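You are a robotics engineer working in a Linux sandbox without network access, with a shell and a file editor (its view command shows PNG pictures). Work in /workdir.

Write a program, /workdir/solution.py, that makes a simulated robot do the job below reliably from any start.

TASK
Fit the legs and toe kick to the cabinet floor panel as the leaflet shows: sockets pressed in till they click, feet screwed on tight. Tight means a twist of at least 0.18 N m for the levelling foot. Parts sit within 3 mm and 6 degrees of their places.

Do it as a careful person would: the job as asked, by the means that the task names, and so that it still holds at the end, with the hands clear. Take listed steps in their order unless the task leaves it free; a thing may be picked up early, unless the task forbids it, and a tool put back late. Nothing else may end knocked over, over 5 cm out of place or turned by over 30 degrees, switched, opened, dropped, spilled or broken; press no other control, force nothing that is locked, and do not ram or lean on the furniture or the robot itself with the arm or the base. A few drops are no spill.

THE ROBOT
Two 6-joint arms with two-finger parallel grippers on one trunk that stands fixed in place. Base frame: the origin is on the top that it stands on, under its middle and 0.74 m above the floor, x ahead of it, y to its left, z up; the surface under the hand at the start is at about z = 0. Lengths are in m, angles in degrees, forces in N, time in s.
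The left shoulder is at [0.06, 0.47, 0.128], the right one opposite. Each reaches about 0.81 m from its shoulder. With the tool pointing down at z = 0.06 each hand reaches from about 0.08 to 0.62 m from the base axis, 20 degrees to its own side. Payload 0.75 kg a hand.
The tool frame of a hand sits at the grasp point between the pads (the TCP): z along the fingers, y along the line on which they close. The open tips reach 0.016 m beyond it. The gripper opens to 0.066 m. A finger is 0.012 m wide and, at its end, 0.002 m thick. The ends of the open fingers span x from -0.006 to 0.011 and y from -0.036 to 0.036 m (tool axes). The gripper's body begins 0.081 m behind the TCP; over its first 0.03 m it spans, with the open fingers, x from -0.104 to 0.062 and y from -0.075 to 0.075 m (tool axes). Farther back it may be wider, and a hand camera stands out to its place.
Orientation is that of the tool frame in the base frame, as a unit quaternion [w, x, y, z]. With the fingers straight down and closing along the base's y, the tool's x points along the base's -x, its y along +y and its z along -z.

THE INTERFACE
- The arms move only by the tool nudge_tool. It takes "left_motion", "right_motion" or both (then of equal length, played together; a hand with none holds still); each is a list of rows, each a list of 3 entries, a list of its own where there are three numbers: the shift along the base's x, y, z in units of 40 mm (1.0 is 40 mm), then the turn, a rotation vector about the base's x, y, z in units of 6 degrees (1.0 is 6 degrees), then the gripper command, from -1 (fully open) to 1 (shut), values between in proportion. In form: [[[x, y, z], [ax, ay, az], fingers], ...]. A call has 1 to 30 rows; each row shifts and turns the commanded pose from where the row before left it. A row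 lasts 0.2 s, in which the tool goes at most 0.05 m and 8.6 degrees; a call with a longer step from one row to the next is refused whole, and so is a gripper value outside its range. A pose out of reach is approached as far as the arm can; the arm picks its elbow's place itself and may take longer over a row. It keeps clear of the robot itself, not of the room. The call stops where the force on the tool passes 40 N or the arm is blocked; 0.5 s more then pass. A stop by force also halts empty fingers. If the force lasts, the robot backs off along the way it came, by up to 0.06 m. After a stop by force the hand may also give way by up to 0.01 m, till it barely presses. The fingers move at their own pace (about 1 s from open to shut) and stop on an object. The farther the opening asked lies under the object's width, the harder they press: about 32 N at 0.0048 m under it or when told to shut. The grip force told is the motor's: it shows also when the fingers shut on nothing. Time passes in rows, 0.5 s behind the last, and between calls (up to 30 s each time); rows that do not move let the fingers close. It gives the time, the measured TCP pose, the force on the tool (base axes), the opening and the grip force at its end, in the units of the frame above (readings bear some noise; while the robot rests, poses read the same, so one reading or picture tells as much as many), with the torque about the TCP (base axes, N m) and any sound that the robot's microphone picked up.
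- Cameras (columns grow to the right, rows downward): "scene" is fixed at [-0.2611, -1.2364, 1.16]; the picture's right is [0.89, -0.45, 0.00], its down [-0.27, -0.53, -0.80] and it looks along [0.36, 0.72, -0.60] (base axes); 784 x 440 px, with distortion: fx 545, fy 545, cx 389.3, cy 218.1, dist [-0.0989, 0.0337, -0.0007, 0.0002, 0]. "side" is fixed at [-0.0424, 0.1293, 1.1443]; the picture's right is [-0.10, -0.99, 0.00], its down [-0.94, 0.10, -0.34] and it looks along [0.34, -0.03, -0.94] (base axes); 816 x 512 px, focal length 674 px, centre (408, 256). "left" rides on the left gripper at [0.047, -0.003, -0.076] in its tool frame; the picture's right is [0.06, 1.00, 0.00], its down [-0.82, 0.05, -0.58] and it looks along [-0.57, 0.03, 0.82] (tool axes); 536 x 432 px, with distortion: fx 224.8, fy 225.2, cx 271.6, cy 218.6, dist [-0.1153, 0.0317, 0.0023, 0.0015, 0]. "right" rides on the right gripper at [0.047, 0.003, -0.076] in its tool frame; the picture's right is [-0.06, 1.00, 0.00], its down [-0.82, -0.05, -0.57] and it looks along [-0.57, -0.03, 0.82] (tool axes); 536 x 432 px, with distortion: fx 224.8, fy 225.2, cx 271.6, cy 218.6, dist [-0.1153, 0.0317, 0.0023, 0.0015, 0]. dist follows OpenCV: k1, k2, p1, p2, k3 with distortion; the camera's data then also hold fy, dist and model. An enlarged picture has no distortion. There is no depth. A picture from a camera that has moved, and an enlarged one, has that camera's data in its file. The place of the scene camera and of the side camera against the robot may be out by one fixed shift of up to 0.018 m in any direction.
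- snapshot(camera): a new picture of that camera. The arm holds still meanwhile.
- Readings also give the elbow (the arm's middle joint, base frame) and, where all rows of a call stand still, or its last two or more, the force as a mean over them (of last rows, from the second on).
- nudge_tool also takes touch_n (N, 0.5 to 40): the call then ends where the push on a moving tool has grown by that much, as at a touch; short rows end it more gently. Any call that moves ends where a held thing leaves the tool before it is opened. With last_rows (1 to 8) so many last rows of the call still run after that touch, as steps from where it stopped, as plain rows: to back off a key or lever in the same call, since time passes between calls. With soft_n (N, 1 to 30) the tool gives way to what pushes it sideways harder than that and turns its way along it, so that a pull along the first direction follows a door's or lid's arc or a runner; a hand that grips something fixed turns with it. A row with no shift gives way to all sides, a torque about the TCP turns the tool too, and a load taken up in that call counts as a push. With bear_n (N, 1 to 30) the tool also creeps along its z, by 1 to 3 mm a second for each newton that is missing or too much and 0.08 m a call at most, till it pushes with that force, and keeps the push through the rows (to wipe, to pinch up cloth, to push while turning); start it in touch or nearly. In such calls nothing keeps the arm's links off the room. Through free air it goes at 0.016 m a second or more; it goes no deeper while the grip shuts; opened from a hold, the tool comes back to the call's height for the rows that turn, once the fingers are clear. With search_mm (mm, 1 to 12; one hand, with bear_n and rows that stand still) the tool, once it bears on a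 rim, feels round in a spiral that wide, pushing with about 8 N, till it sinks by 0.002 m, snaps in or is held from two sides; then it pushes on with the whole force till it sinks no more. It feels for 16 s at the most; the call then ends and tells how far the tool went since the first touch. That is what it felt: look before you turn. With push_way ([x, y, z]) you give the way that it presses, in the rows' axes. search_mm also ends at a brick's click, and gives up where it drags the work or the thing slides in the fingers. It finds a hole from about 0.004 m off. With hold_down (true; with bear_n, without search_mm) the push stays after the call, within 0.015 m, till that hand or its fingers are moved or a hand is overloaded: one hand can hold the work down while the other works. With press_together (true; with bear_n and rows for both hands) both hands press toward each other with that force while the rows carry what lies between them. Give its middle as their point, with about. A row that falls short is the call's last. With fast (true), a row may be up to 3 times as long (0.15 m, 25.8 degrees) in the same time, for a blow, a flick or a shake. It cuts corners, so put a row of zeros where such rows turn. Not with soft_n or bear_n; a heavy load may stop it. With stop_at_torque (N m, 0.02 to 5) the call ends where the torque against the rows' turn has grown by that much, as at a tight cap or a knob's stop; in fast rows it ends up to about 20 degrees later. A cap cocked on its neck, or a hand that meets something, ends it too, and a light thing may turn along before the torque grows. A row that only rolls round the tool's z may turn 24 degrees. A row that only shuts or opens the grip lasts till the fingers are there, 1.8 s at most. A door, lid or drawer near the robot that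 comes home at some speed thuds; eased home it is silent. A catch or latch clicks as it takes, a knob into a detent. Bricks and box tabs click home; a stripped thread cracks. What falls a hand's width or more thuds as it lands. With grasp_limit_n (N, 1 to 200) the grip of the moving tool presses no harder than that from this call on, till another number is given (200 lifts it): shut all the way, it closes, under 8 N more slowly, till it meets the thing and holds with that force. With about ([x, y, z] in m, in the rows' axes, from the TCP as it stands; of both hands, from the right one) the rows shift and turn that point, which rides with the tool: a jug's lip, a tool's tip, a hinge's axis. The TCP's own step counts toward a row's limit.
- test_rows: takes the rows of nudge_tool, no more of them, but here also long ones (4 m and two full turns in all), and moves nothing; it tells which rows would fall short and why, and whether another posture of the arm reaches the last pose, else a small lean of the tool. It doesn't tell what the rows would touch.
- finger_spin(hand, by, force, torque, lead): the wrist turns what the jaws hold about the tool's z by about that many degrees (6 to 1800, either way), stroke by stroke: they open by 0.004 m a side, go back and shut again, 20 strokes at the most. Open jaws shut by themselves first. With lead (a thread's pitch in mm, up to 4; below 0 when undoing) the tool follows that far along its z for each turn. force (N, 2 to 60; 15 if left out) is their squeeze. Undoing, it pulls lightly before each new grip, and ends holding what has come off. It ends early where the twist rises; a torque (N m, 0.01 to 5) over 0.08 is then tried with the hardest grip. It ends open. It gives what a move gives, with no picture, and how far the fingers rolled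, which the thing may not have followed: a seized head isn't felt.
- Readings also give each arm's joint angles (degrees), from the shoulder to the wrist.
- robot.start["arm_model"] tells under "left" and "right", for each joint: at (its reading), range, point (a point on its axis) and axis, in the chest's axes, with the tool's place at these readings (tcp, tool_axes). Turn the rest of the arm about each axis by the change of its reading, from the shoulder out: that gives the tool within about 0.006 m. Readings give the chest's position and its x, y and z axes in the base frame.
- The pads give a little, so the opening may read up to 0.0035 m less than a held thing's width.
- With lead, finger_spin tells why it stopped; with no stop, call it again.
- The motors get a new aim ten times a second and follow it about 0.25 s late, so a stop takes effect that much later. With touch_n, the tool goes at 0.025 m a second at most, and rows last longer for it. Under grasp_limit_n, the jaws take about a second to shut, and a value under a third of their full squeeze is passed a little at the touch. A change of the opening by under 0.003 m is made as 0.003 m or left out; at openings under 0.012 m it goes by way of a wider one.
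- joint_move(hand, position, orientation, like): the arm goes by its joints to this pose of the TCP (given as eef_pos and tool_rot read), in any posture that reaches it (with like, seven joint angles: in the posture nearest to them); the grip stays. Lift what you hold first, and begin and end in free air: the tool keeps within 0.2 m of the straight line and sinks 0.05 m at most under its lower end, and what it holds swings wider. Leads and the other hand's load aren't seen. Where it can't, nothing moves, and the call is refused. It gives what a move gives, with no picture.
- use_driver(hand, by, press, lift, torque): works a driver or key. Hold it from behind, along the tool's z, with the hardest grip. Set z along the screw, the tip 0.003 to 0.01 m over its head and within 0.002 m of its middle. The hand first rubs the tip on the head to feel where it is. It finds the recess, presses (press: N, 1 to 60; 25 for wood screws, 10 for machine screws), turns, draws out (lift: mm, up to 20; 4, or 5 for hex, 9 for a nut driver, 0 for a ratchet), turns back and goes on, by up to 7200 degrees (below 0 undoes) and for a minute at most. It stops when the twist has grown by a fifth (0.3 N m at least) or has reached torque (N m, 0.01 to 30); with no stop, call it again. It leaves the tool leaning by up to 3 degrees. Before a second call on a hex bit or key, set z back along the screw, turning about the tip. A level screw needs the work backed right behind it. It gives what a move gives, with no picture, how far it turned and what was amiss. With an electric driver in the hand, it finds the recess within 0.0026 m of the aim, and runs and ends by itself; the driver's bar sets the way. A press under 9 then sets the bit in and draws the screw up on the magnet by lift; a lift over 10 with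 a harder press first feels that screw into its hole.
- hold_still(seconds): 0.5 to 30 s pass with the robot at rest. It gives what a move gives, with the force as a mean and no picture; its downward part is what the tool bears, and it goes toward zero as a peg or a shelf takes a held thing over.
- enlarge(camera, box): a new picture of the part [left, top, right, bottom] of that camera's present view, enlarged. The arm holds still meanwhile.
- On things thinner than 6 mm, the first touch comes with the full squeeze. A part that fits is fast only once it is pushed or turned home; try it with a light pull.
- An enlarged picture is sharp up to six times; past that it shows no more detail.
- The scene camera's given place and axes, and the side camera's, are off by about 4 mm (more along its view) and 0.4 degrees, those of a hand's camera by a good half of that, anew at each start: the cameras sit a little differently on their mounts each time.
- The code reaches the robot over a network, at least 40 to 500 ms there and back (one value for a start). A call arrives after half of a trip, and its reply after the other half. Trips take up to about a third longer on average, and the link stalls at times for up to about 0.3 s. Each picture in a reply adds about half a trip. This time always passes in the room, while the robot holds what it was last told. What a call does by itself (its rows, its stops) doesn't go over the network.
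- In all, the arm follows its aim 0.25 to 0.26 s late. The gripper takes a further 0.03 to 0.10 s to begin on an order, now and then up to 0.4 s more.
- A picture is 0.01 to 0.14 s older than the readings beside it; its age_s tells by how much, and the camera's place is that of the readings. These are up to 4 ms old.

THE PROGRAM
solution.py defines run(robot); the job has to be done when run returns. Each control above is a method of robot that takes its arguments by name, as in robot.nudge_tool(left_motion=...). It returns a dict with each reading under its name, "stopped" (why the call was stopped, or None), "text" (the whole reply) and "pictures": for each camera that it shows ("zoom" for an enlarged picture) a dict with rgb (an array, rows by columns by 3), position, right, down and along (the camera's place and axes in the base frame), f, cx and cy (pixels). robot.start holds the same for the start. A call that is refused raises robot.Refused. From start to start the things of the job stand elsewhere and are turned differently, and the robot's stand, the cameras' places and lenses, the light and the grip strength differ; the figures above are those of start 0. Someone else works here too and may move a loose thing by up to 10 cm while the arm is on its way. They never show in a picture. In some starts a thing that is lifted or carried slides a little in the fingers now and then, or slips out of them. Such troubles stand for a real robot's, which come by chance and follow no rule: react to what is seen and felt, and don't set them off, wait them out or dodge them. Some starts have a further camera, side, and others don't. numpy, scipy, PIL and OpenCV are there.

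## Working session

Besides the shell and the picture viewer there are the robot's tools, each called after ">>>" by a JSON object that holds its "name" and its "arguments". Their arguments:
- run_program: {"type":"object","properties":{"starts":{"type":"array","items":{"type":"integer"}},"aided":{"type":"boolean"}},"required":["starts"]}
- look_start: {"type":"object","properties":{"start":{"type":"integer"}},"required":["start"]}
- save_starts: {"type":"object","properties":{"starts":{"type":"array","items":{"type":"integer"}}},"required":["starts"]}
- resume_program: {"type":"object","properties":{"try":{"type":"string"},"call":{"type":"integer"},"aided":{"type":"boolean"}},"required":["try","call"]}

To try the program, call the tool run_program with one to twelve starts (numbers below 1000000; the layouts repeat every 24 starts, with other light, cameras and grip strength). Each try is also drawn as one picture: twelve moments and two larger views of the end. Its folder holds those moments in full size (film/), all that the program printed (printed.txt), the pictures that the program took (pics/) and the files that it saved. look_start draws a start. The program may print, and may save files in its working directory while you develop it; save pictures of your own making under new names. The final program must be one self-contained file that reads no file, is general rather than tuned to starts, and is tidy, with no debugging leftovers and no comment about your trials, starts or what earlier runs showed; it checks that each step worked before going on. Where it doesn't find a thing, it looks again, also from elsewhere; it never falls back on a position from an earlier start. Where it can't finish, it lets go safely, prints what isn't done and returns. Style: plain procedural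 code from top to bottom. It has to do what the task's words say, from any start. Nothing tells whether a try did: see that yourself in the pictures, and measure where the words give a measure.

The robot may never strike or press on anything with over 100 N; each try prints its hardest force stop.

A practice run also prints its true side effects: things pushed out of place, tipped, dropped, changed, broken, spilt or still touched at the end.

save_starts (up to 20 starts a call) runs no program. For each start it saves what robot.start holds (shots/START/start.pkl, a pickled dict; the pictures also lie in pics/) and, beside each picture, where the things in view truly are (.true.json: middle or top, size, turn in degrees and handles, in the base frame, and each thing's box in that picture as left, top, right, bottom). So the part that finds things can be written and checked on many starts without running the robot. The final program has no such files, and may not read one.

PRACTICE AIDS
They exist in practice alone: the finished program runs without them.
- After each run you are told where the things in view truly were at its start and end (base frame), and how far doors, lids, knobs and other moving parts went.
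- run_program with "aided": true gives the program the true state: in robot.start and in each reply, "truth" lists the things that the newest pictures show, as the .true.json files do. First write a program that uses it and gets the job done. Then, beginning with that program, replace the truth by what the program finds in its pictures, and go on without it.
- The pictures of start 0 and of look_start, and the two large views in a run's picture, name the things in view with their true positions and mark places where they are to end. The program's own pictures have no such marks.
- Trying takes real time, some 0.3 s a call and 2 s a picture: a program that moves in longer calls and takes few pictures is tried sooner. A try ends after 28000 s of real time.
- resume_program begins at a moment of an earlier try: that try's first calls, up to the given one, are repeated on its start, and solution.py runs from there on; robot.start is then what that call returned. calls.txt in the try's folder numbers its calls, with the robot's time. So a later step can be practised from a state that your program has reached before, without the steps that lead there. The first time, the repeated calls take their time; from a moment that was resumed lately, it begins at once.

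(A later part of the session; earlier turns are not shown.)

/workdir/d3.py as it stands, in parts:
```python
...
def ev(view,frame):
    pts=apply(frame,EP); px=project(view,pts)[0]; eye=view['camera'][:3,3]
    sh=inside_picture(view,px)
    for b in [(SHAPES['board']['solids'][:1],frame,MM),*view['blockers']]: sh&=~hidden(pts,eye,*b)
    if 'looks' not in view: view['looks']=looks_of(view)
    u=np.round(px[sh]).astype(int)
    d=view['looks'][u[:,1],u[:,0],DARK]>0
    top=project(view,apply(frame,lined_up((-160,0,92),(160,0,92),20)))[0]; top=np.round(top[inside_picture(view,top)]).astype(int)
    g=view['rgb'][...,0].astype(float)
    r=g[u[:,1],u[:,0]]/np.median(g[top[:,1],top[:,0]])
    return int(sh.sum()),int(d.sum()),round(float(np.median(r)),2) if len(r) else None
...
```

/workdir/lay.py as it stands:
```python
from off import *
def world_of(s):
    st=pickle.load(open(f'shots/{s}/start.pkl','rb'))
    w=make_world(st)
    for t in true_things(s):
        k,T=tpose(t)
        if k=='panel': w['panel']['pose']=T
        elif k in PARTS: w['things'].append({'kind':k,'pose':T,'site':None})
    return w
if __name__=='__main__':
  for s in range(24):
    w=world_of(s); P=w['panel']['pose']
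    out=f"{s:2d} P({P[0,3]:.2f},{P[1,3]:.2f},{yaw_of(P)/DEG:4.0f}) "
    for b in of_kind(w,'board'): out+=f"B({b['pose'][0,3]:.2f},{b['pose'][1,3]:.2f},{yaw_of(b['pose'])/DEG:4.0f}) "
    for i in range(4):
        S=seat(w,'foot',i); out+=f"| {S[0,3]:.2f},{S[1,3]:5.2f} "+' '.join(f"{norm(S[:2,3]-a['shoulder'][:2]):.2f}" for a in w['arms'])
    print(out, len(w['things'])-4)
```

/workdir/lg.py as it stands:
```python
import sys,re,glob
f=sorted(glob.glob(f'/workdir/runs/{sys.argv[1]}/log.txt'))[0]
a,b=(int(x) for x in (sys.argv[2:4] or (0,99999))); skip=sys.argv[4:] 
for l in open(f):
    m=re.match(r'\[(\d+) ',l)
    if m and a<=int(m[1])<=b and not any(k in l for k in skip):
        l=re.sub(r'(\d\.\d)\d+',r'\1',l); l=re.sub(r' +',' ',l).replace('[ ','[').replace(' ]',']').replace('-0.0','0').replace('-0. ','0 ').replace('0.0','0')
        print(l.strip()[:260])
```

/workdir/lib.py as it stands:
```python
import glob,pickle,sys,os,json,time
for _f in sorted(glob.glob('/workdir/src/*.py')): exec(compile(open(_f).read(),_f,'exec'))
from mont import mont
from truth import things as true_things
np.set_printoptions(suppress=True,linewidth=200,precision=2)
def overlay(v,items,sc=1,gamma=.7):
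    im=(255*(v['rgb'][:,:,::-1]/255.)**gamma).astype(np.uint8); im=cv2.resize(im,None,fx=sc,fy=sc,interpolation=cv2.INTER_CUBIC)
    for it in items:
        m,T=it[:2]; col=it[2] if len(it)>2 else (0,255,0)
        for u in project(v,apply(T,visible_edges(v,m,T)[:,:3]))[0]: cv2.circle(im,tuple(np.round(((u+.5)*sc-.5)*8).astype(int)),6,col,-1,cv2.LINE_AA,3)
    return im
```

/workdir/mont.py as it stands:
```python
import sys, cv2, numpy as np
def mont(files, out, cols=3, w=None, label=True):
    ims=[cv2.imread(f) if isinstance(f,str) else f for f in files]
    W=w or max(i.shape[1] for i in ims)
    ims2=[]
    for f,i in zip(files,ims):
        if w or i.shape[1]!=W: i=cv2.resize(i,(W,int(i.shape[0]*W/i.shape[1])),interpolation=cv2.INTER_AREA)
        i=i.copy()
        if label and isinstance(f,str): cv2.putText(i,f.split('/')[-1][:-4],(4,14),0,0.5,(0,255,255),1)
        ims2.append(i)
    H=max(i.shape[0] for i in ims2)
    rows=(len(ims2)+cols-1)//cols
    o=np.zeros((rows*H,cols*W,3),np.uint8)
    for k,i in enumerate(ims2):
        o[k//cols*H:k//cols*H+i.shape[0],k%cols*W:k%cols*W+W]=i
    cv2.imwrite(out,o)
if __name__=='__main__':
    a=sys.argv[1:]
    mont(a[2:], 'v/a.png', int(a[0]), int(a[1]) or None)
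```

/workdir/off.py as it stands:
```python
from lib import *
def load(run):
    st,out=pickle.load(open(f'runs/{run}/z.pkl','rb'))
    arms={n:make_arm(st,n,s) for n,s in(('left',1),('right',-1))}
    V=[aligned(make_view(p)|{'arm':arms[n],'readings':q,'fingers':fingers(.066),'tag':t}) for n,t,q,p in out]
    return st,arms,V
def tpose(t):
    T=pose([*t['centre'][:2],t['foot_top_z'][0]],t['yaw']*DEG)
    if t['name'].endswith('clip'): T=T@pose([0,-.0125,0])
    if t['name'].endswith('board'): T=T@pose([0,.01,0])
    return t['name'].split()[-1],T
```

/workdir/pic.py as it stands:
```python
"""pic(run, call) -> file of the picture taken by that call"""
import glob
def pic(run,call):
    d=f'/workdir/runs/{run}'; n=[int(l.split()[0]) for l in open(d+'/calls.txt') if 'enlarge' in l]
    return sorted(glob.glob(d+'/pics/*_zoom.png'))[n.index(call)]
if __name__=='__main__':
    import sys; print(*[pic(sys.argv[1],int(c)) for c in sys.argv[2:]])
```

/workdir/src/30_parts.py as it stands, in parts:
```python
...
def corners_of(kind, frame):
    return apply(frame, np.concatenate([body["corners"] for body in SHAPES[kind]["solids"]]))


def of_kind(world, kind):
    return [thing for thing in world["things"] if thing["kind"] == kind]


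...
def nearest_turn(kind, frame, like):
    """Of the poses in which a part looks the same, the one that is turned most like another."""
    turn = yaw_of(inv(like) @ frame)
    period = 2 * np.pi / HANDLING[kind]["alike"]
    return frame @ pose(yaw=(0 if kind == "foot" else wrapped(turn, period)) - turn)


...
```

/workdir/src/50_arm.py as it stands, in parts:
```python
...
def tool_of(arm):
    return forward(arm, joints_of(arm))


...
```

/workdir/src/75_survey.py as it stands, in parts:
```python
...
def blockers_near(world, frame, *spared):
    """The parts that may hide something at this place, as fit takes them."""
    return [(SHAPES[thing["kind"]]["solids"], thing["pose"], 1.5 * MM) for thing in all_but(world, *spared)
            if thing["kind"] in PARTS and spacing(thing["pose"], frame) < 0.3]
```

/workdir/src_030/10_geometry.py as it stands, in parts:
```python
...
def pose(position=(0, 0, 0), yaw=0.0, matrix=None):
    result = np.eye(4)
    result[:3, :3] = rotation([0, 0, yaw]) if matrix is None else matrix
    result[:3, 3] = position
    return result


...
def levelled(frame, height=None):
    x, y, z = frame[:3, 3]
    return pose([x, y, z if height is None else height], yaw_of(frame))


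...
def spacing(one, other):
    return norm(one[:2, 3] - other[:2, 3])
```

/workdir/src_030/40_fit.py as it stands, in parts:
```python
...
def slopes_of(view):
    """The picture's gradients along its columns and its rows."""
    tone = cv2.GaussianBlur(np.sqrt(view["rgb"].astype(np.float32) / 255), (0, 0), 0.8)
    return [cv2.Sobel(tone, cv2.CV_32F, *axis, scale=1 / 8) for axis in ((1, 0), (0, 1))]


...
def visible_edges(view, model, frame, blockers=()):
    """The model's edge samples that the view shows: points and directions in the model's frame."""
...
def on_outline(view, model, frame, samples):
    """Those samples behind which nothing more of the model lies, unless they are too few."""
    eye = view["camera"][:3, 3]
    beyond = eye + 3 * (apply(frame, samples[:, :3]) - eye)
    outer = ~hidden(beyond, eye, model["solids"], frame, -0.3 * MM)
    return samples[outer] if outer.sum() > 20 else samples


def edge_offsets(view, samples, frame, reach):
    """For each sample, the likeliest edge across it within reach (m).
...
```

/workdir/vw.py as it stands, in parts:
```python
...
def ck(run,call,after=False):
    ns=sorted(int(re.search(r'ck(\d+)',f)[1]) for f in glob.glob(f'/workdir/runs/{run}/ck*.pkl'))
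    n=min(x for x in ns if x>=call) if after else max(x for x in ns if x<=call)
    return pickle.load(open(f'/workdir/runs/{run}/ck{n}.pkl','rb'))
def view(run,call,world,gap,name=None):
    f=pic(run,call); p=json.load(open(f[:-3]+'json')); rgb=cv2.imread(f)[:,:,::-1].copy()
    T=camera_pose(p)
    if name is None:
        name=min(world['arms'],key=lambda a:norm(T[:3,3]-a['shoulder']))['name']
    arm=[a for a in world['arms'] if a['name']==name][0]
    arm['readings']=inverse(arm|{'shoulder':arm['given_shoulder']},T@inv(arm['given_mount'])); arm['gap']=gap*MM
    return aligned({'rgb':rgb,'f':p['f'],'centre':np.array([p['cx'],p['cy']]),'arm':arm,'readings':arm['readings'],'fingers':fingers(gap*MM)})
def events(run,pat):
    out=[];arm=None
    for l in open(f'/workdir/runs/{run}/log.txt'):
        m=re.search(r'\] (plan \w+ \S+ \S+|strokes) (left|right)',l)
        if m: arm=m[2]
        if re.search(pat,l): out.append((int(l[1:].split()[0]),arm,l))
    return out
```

```bash
cd /workdir && python lg.py 031_start56 424 460 | cut -c1-170; python mont.py 3 536 runs/031_start56/o456_across.png runs/031_start56/o458_across.png runs/031_start55/o478_across.png runs/031_start53/o418_across.png runs/031_start62/o390_across.png runs/031_start61/o542_across.png
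```

```text
[424 686] across 1.3 [2.7 0.2 0.6 -0.1 0.1 0] [1.0 1.1 1.3 1.3 1.3 1.1 1.1]
[426 691] seen board 1.0 [-0.2 -0.7 -0.6 0 0 0.1] 1.0
[428 694] settle [2.7 0.2 2.9] [0 -0.7 -0.4] [0.3 0.5 0.3 0 0 -0.2]
[429 695] settle [-0.8 0.7 -0.2] [0 0.4 0] [0.2 -0.4 -0.3 0 0 -0.1]
[430 696] gap 15.5 [1.1 -0.7 0.8 0 -0.4 -0.2]
[434 711] panel True 1.0 0.6 [-2.5 0 0.1 0 0 0.2] [0.4 0.4 0.5 0.2 0.2 0.2]
[436 714] load board 0.9 [-2.9 -2.7 -3.4 2.7 3.3 -0.4] 0.6
[437 714] panel False 0.9 0.8 [0.5 -0.2 -0.6 0 0 0] [0.3 1.5 0.4 0.2 0.2 0.2]
[438 716] settle [0.8 2.7 6.1] [0 -0.3 -0.1] [-0.3 -0.5 0.3 0 0 -0.1]
[439 717] settle [0.6 -0.1 1.5] [-0.1 -0.3 -0.3] [-0.2 -0.5 0.3 0 0 -0.2]
[439 717] checkpoint over
[441 720] in far [-2.5 0.8 14.0 0.3 0.4 0.2] [6.6 -8. -0.7] [-0.1 0.6 0.2 0 0 -0.5] 6.0
[442 721] in near [-2. 0.5 14.1 0.3 0.2 0] [0.7 -1.4 -1.3] [-0.1 0.9 0.2 -0.1 -0.4 -0.5] 3.0
[443 722] in near [-0.2 -0.6 12.8 0.2 -0.3 -0.2] [2.5 -4.4 0.7] [-0.3 1.2 0 0 0 -0.5] 3.0
[444 724] in near [-0.9 -0.3 11.8 0.3 -0.2 -0.2] [-0.7 -0.8 -0.4] [-0.3 1.4 0 0 0.1 -0.2] 3.0
[445 725] in near [-0.6 0.1 9.5 0.5 -0.3 -0.1] [1.9 -3.5 0.9] [-0.3 1.7 -0.3 0 0.4 -0.1] 3.0
[446 726] in near [-1.6 0.9 6.0 0.8 0 -0.1] [-4.9 3.9 -1.2] [-0.4 1.7 -0.3 -0.1 0.2 0] 3.0
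[447 727] in held [-1.2 -1.6 1.8 0 -0.3 -0.1] [6.1 -8.2 7.4] [-0.7 1.5 0.6 0.3 -0.6 -0.1] 7.8
[448 728] in held [-0.9 -1.8 1.9 -0.1 -0.5 -0.1] [1.3 -3.7 7.2] [-0.8 2.3 0.6 0.3 0.2 0] 7.9
[449 730] in held [-1.1 -1.7 1.9 -0.1 -0.3 0.] [-4.1 2.4 9.7] [-1.0 3.3 0.2 0.2 0.9 -0.1] 7.9
[450 731] in held [-1.1 -1.6 1.9 0 0 0] [-5.8 4.0 15.0] [-1.0 4.0 0.4 0 0.4 0] 7.9
[451 732] in held [-0.9 -1.2 1.8 0 0 0] [-7.6 5.8 20.2] [-0.9 4.7 0.7 0 0.5 0] 7.9
[452 734] inserted board True True 1.8 misses 0 force 17
[456 741] across 0.8 [-3.0 -0.5 1.0 0. 0 179.7] [0.8 0.8 0.8 0.8 0.7 0.7 0.8]
[456 741] checkpoint loop
[456 741] plan board 12.9 9.9 left 0 [0.4 0 0] [0.2 0 0]
[458 745] across 0.8 [14.8 0.3 0.7 0 0 0] [0.8 0.7 0.7 0.4 0.8 0.8 0.5]
[460 750] seen board 1.0 [0.9 -0.8 0 0 0. 0.1] 1.0
```

View /workdir/v/a.png

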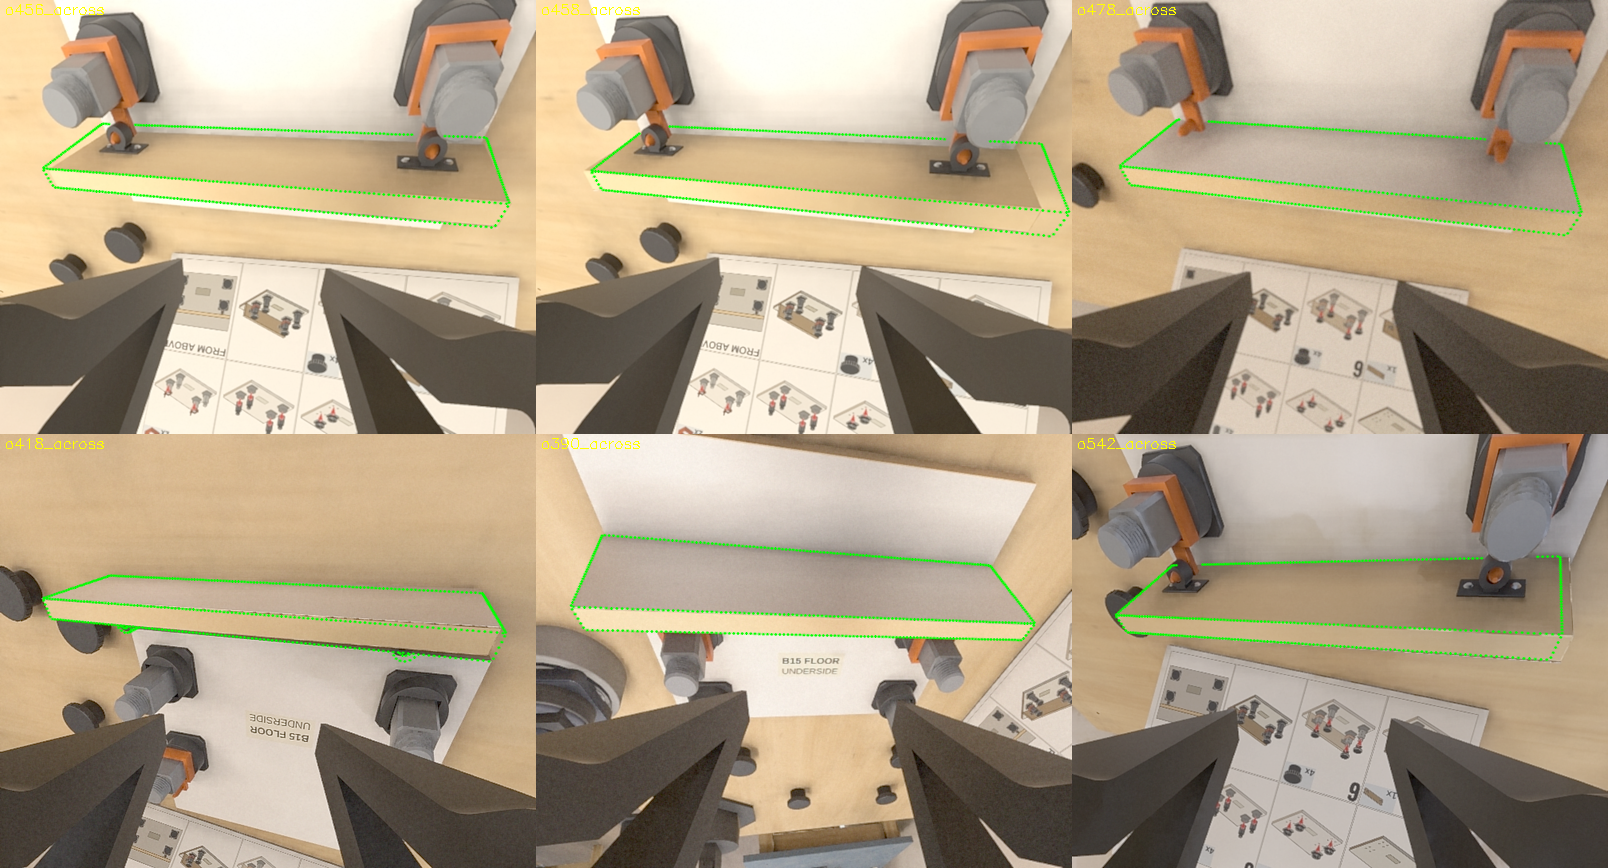

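```bash
cd /workdir && cp -r src src_031 && cat ed.py pl.py; ls shots | tr '\n' ' '; grep -h -E '(seen|load) board' runs/03[01]_*/log.txt | awk '{print $3,$5}' | sort | uniq -c | awk '{printf "%s %s x%s; ",$2,$3,$1}'; grep -n 'HANDLING' src/*.py | cut -c1-150
```

```text
def sub(f,a,b):
    f='/workdir/src/'+f; s=open(f).read(); assert s.count(a)==1,(f,a,s.count(a)); open(f,'w').write(s.replace(a,b))
def between(f,a,b,new):
    f='/workdir/src/'+f; s=open(f).read(); i=s.index(a); j=s.index(b,i+1) if b else len(s); open(f,'w').write(s[:i]+new+s[j:])
from lay import *
def log(*a): pass
import lib; lib.__dict__['log']=log
def sim(s):
    w=world_of(s); w['step']=None
    for t in w['things']: t['done']=False
    w['things'].append({'kind':'leaflet','pose':pose([max(.56,corners_of('panel',w['panel']['pose'])[:,0].max()+.04),w['panel']['pose'][1,3],0])})
    out=[]; t0=time.time()
    for kind in PARTS:
        for _ in range(10):
            loose=[t for t in of_kind(w,kind) if t['site'] is None]
            if not loose: break
            sites=free_sites(w,kind); places=[p for i in sites for p in all_turns(kind,seat(w,kind,i))]
            care=3 if kind=="socket" else 1; d=plan(w,loose,places,care); r=plan_relay(w,loose,places,care) if d[0]>RELAY_COST+.5 else d
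            if min(d[0],r[0])==np.inf: out.append('NOPLAN '+kind); break
            c,arm,th,g,pl=r if r[0]<d[0] else d
            th['pose']=pl
            out.append(f"{kind[0]}{'>' if r[0]<d[0] else ''}{arm['name'][0].upper()}{round(tilt_of(g)/DEG)}"+(f"({c:.0f})" if c>6 else ''))
            if r[0]>=d[0]:
                th['site']=site_of(w,th)
                if kind=='foot':
                    way=plan_strokes(w,th); out.append('[none]' if way is None else f"[{way[0]['name'][0].upper()}{round(tilt_of(way[1])/DEG)}:{len(way[2])*8}]"); th['pose']=raised(pl,-.009)
    print(s,' '.join(out),round(time.time()-t0),flush=True)
for s in map(int,sys.argv[1:]): sim(s)
0 1 10 1003 11 12 123456 13 14 15 16 17 18 19 2 20 2004 21 22 23 234567 24 3 3005 345678 4 40006 456789 49 5 50007 567890 6 60008 678901 7 700009 74 789012 8 800010 890123 9 900011 load 0.92 x1; load 0.93 x1; load 0.95 x3; load 0.96 x1; load 0.97 x1; load 0.98 x1; load 0.99 x2; load 1.0 x1; load 1.01 x3; load 1.02 x3; load 1.03 x7; load 1.04 x1; load 1.05 x5; load 1.06 x5; load 1.07 x1; load 1.08 x2; load 1.09 x1; load 1.1 x1; load 1.11 x1; load 1.12 x1; load 1.13 x3; load 1.14 x3; load 1.15 x1; load 1.17 x1; load 1.18 x1; load 1.19 x1; load 1.2 x2; load 1.23 x1; load 1.24 x1; load 1.29 x2; load 1.3 x1; load 1.31 x1; seen 0.62 x1; seen 0.72 x4; seen 0.77 x1; seen 0.81 x1; seen 0.84 x1; seen 0.9 x2; seen 0.91 x1; seen 0.92 x1; seen 0.94 x2; seen 0.95 x1; seen 0.96 x5; seen 0.97 x4; seen 0.98 x2; seen 0.99 x7; seen 1.0 x3; seen 1.01 x3; seen 1.02 x1; seen 1.03 x4; seen 1.04 x2; seen 1.05 x2; seen 1.06 x5; seen 1.08 x2; seen 1.09 x4; seen 1.1 x2; seen 1.11 x4; seen 1.12 x1; seen 1.14 x2; seen 1.15 x4; seen 1.16 x3; seen 1.17 x3; seen 1.18 x2; seen 1.19 x2; seen 1.2 x4; seen 1.21 x2; seen 1.22 x1; seen 1.24 x1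; seen 1.25 x1; seen 1.26 x3; seen 1.27 x3; seen 1.29 x1; src/30_parts.py:33:HANDLING = {
src/30_parts.py:94:    period = 2 * np.pi / HANDLING[kind]["alike"]
src/30_parts.py:99:    return [frame @ pose(yaw=turn) for turn in np.linspace(0, 2 * np.pi, HANDLING[kind]["alike"], endpoint=False)]
src/70_plan.py:12:    height = HANDLING[kind]["height"] * MM + 5 * MM * abs(np.sin(lean))
src/70_plan.py:17:    return [grasp_of(kind, heading * DEG, lean * DEG) for heading in headings or HANDLING[kind]["headings"]
src/70_plan.py:95:    hand = hand_points(HANDLING[kind]["opening"] * MM)
src/70_plan.py:96:    loaded = hand_points(HANDLING[kind]["width"] * MM, thing | {"hold": inv(grasp)})
src/70_plan.py:139:                      for turn in np.arange(0, 359 / HANDLING[kind]["alike"], 45) * DEG]
src/80_handle.py:18:    return abs(arm["gap"] - (HANDLING[thing["kind"]]["width"] - 1) * MM) < 3 * MM
src/80_handle.py:63:    planned, arm["opening"] = thing["pose"], HANDLING[thing["kind"]]["opening"] * MM
src/80_handle.py:111:    set_fingers(robot, arm, HANDLING[kind]["opening"] * MM)
```

```bash
cd /workdir && grep -E '(seen|load|left) (socket|leg|clip|foot)' runs/031_*/log.txt | awk '$5<0.86 {gsub("runs/031_start","",$1); gsub("/log.txt","",$1); print}' | sed 's/  */ /g' | cut -c1-110; cat lay.py | head -30
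```

```text
51:[67 158] seen socket 0.03 [-0.21 0.27 -0.09 -0. 0. -1.1 ] 0.03
51:[201 380] seen leg 0.63 [-0.03 0.69 1.97 0.01 0.15 0.52] 0.63
51:[210 403] seen leg 0.76 [-0.14 0. 0.46 0.1 0.32 -0.05] 0.76
61:[189 449] seen socket 0.85 [-0.24 1.07 0.17 0. 0.01 0.09] 0.85
61:[231 532] seen socket 0.81 [-0.42 0.53 -0.04 -0.03 0.05 0.02] 0.81
62:[327 532] left clip 0.82 [-0.15 -1.26 0.05 -0.03 0.02 -0.1 ] 0.72
63:[147 268] seen socket 0.06 [ 1.12 0.97 -0.07 0. 0. -1.82] 0.06
64:[69 156] seen socket 0.07 [ 0.47 -0.58 -0.04 0. -0. 1.36] 0.07
70:[117 248] seen socket 0.82 [0.59 0.11 0.39 0.11 0.04 0.38] 0.82
70:[151 301] left socket 0.84 [ 1.12 0.58 0.06 -0.11 0.06 0.05] 0.84
70:[171 347] seen socket 0.75 [-0.57 0.53 1.55 -0.11 0.01 0.09] 0.75
70:[182 366] load socket 0.8 [ 0.12 -0.15 1.05 0.4 0.83 -2.3 ] 0.8
70:[197 387] left socket 0.84 [ 0.4 0.15 0.29 -0.05 -0.25 -0.18] 0.84
70:[200 393] seen leg 0.83 [-0.47 0.03 -0.46 0. -0. 0.32] 0.83
70:[246 469] seen leg 0.85 [ 0.56 0.58 0.47 -0.01 -0.05 -1.23] 0.85
70:[557 1100] seen foot 0.84 [-0.26 0.25 0.97 0.01 -0.02 0. ] 0.84
from off import *
def world_of(s):
    st=pickle.load(open(f'shots/{s}/start.pkl','rb'))
    w=make_world(st)
    for t in true_things(s):
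        k,T=tpose(t)
        if k=='panel': w['panel']['pose']=T
        elif k in PARTS: w['things'].append({'kind':k,'pose':T,'site':None})
    return w
if __name__=='__main__':
  for s in range(24):
    w=world_of(s); P=w['panel']['pose']
    out=f"{s:2d} P({P[0,3]:.2f},{P[1,3]:.2f},{yaw_of(P)/DEG:4.0f}) "
    for b in of_kind(w,'board'): out+=f"B({b['pose'][0,3]:.2f},{b['pose'][1,3]:.2f},{yaw_of(b['pose'])/DEG:4.0f}) "
    for i in range(4):
        S=seat(w,'foot',i); out+=f"| {S[0,3]:.2f},{S[1,3]:5.2f} "+' '.join(f"{norm(S[:2,3]-a['shoulder'][:2]):.2f}" for a in w['arms'])
    print(out, len(w['things'])-4)
```

```bash
cd /workdir && python mont.py 3 536 runs/031_start51/o201_close.png runs/031_start51/o210_close.png runs/031_start70/o171_close.png runs/031_start70/o182_close.png runs/031_start61/o231_close.png runs/031_start70/o200_close.png
```

```text
(no output)
```

View /workdir/v/a.png

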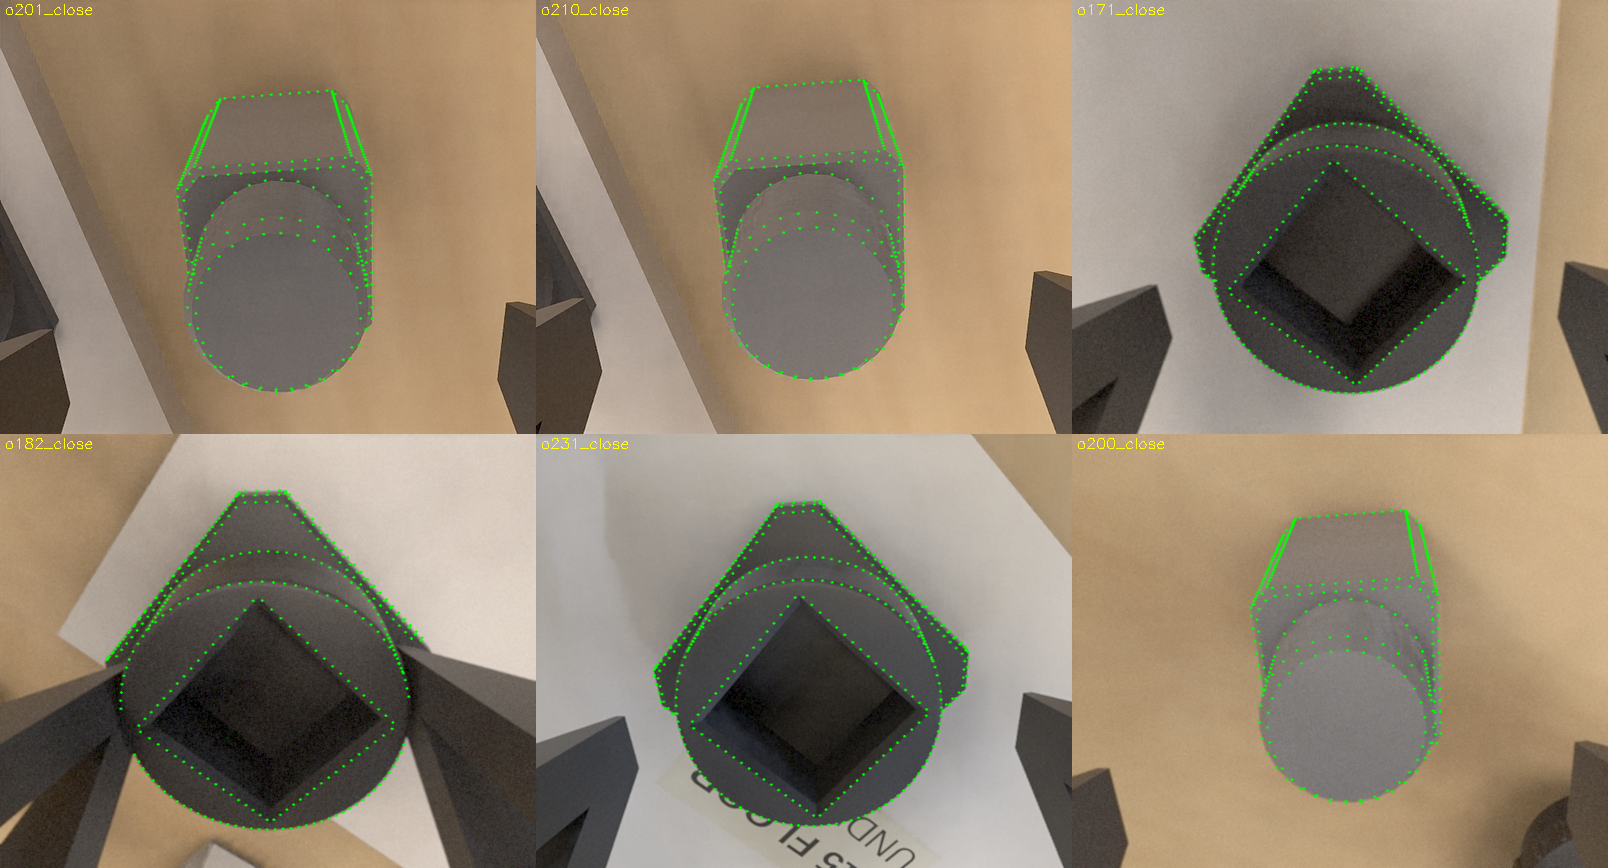

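```bash
cd /workdir && cat > d4.py <<'E'
from vw import *
import sys,glob
np.set_printoptions(suppress=True,linewidth=200,precision=2)
def osh(view,model,frame):
    s=on_outline(view,model,frame,visible_edges(view,model,frame))
    return edge_offsets(view|{'slopes':slopes_of(view)},s,frame,.5*MM)[1].mean() if len(s)>8 else 0
rng=np.random.default_rng(0); out=[]
for d in sorted(glob.glob('runs/031_*')):
    run=d[5:]
    for c,arm,l in events(run,r'\] +(seen|load|left) '):
        what,kind=l.split(']')[1].split()[:2]
        try: w=ck(run,c,what!='seen')
        except ValueError: continue
        H=HANDLING[kind]; v=view(run,c,w,H['width']-1 if what=='load' else H['opening'],arm); a=v['arm']; tool=tool_of(a)
        if what=='load':
            if a['load'] is None: continue
            th=a['load']; g=tool@th['hold']
        else:
            ts=of_kind(w,kind)
            if not ts: continue
            th=min(ts,key=lambda t:spacing(t['pose'],tool)); g=levelled(th['pose'])
        v['blockers']=v['blockers']+blockers_near(w,g,th)
        sp={'seen':STANDING,'load':HELD,'left':RELEASED}[what]
        f,s,_=max([fit([v],SHAPES[kind],g@pose(yaw=t*DEG),sp,sp[0]+MM) for t in ((0,30,60) if kind=='socket' and what=='seen' else (0,))],key=lambda r:r[1])
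        o=osh(v,SHAPES[kind],f); bad=[]
        for k in range(2):
            an=rng.uniform(0,7); r=rng.uniform(8,25)*MM
            f2,s2,_=fit([v],SHAPES[kind],f@pose([r*np.cos(an),r*np.sin(an),0],rng.uniform(-.5,.5)*(kind!='board')),sp,sp[0]+MM)
            e=norm(corners_of(kind,nearest_turn(kind,f2,f))-corners_of(kind,f),axis=1).max()
            if e>4*MM: bad.append((s2,osh(v,SHAPES[kind],f2),e))
        out.append((run,c,what,kind,s,o,bad))
pickle.dump(out,open('d4.pkl','wb'))
E
time python d4.py; cat > d5.py <<'E'
import pickle,numpy as np
np.set_printoptions(suppress=True,linewidth=200,precision=2)
o=pickle.load(open('d4.pkl','rb'))
for kind in ('socket','leg','clip','board','foot'):
  for what in ('seen','load','left'):
    r=[x for x in o if x[2:4]==(what,kind)]
    if not r: continue
    b=np.array([y for x in r for y in x[6]])
    print(kind,what,len(r),'share',np.sort([x[4] for x in r])[:5],'outl',np.sort([x[5] for x in r])[:5],'| bad',len(b),np.sort(b[:,0])[::-1][:4],np.sort(b[:,1])[::-1][:4])
E
python d5.py
```

```text
socket seen 61 share [0.03 0.04 0.07 0.57 0.62] outl [0.06 0.07 0.13 0.74 0.77] | bad 119 [0.28 0.28 0.27 0.25] [0.41 0.4  0.39 0.34]
socket load 50 share [0.62 0.65 0.66 0.66 0.67] outl [0.8  0.83 0.83 0.84 0.87] | bad 100 [0.3  0.24 0.23 0.23] [0.47 0.43 0.37 0.36]
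socket left 58 share [0.64 0.64 0.66 0.67 0.68] outl [0.91 0.93 0.93 0.95 0.95] | bad 116 [0.26 0.22 0.2  0.19] [0.36 0.35 0.31 0.31]
leg seen 67 share [0.46 0.55 0.6  0.61 0.64] outl [0.67 0.71 0.74 0.77 0.78] | bad 130 [0.39 0.3  0.25 0.23] [0.63 0.49 0.42 0.42]
leg load 47 share [0.64 0.65 0.66 0.67 0.68] outl [0.85 0.88 0.9  0.91 0.91] | bad 94 [0.32 0.31 0.29 0.29] [0.53 0.53 0.52 0.49]
leg left 65 share [0.64 0.65 0.67 0.67 0.68] outl [0.74 0.75 0.78 0.78 0.79] | bad 130 [0.33 0.33 0.29 0.28] [0.54 0.51 0.48 0.46]
clip seen 29 share [0.47 0.77 0.82 0.86 0.86] outl [0.57 0.84 0.85 0.88 0.89] | bad 58 [0.33 0.28 0.24 0.22] [0.52 0.37 0.34 0.29]
clip load 21 share [0.77 0.85 0.86 0.86 0.87] outl [0.88 0.89 0.91 0.92 0.92] | bad 42 [0.29 0.26 0.23 0.21] [0.44 0.35 0.29 0.28]
clip left 29 share [0.73 0.76 0.82 0.84 0.86] outl [0.77 0.91 0.91 0.91 0.92] | bad 58 [0.31 0.3  0.28 0.23] [0.48 0.45 0.45 0.42]
board seen 75 share [0.38 0.43 0.43 0.44 0.49] outl [0.5  0.61 0.61 0.64 0.68] | bad 150 [0.71 0.71 0.7  0.68] [0.82 0.82 0.81 0.81]
board load 38 share [0.56 0.57 0.58 0.59 0.6 ] outl [0.71 0.74 0.74 0.74 0.74] | bad 76 [0.7  0.68 0.68 0.68] [0.84 0.82 0.81 0.76]
foot seen 29 share [0.58 0.61 0.62 0.63 0.64] outl [0.81 0.81 0.81 0.82 0.82] | bad 51 [0.18 0.18 0.16 0.16] [0.27 0.23 0.23 0.22]
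foot load 12 share [0.72 0.73 0.77 0.77 0.78] outl [0.81 0.83 0.86 0.87 0.87] | bad 24 [0.3  0.2  0.18 0.17] [0.41 0.3  0.28 0.28]
foot left 29 share [0.6  0.62 0.63 0.63 0.63] outl [0.75 0.78 0.8  0.8  0.8 ] | bad 58 [0.23 0.21 0.18 0.18] [0.36 0.31 0.29 0.27]
real	1m16.288s
user	1m4.769s
sys	0m5.667s
```

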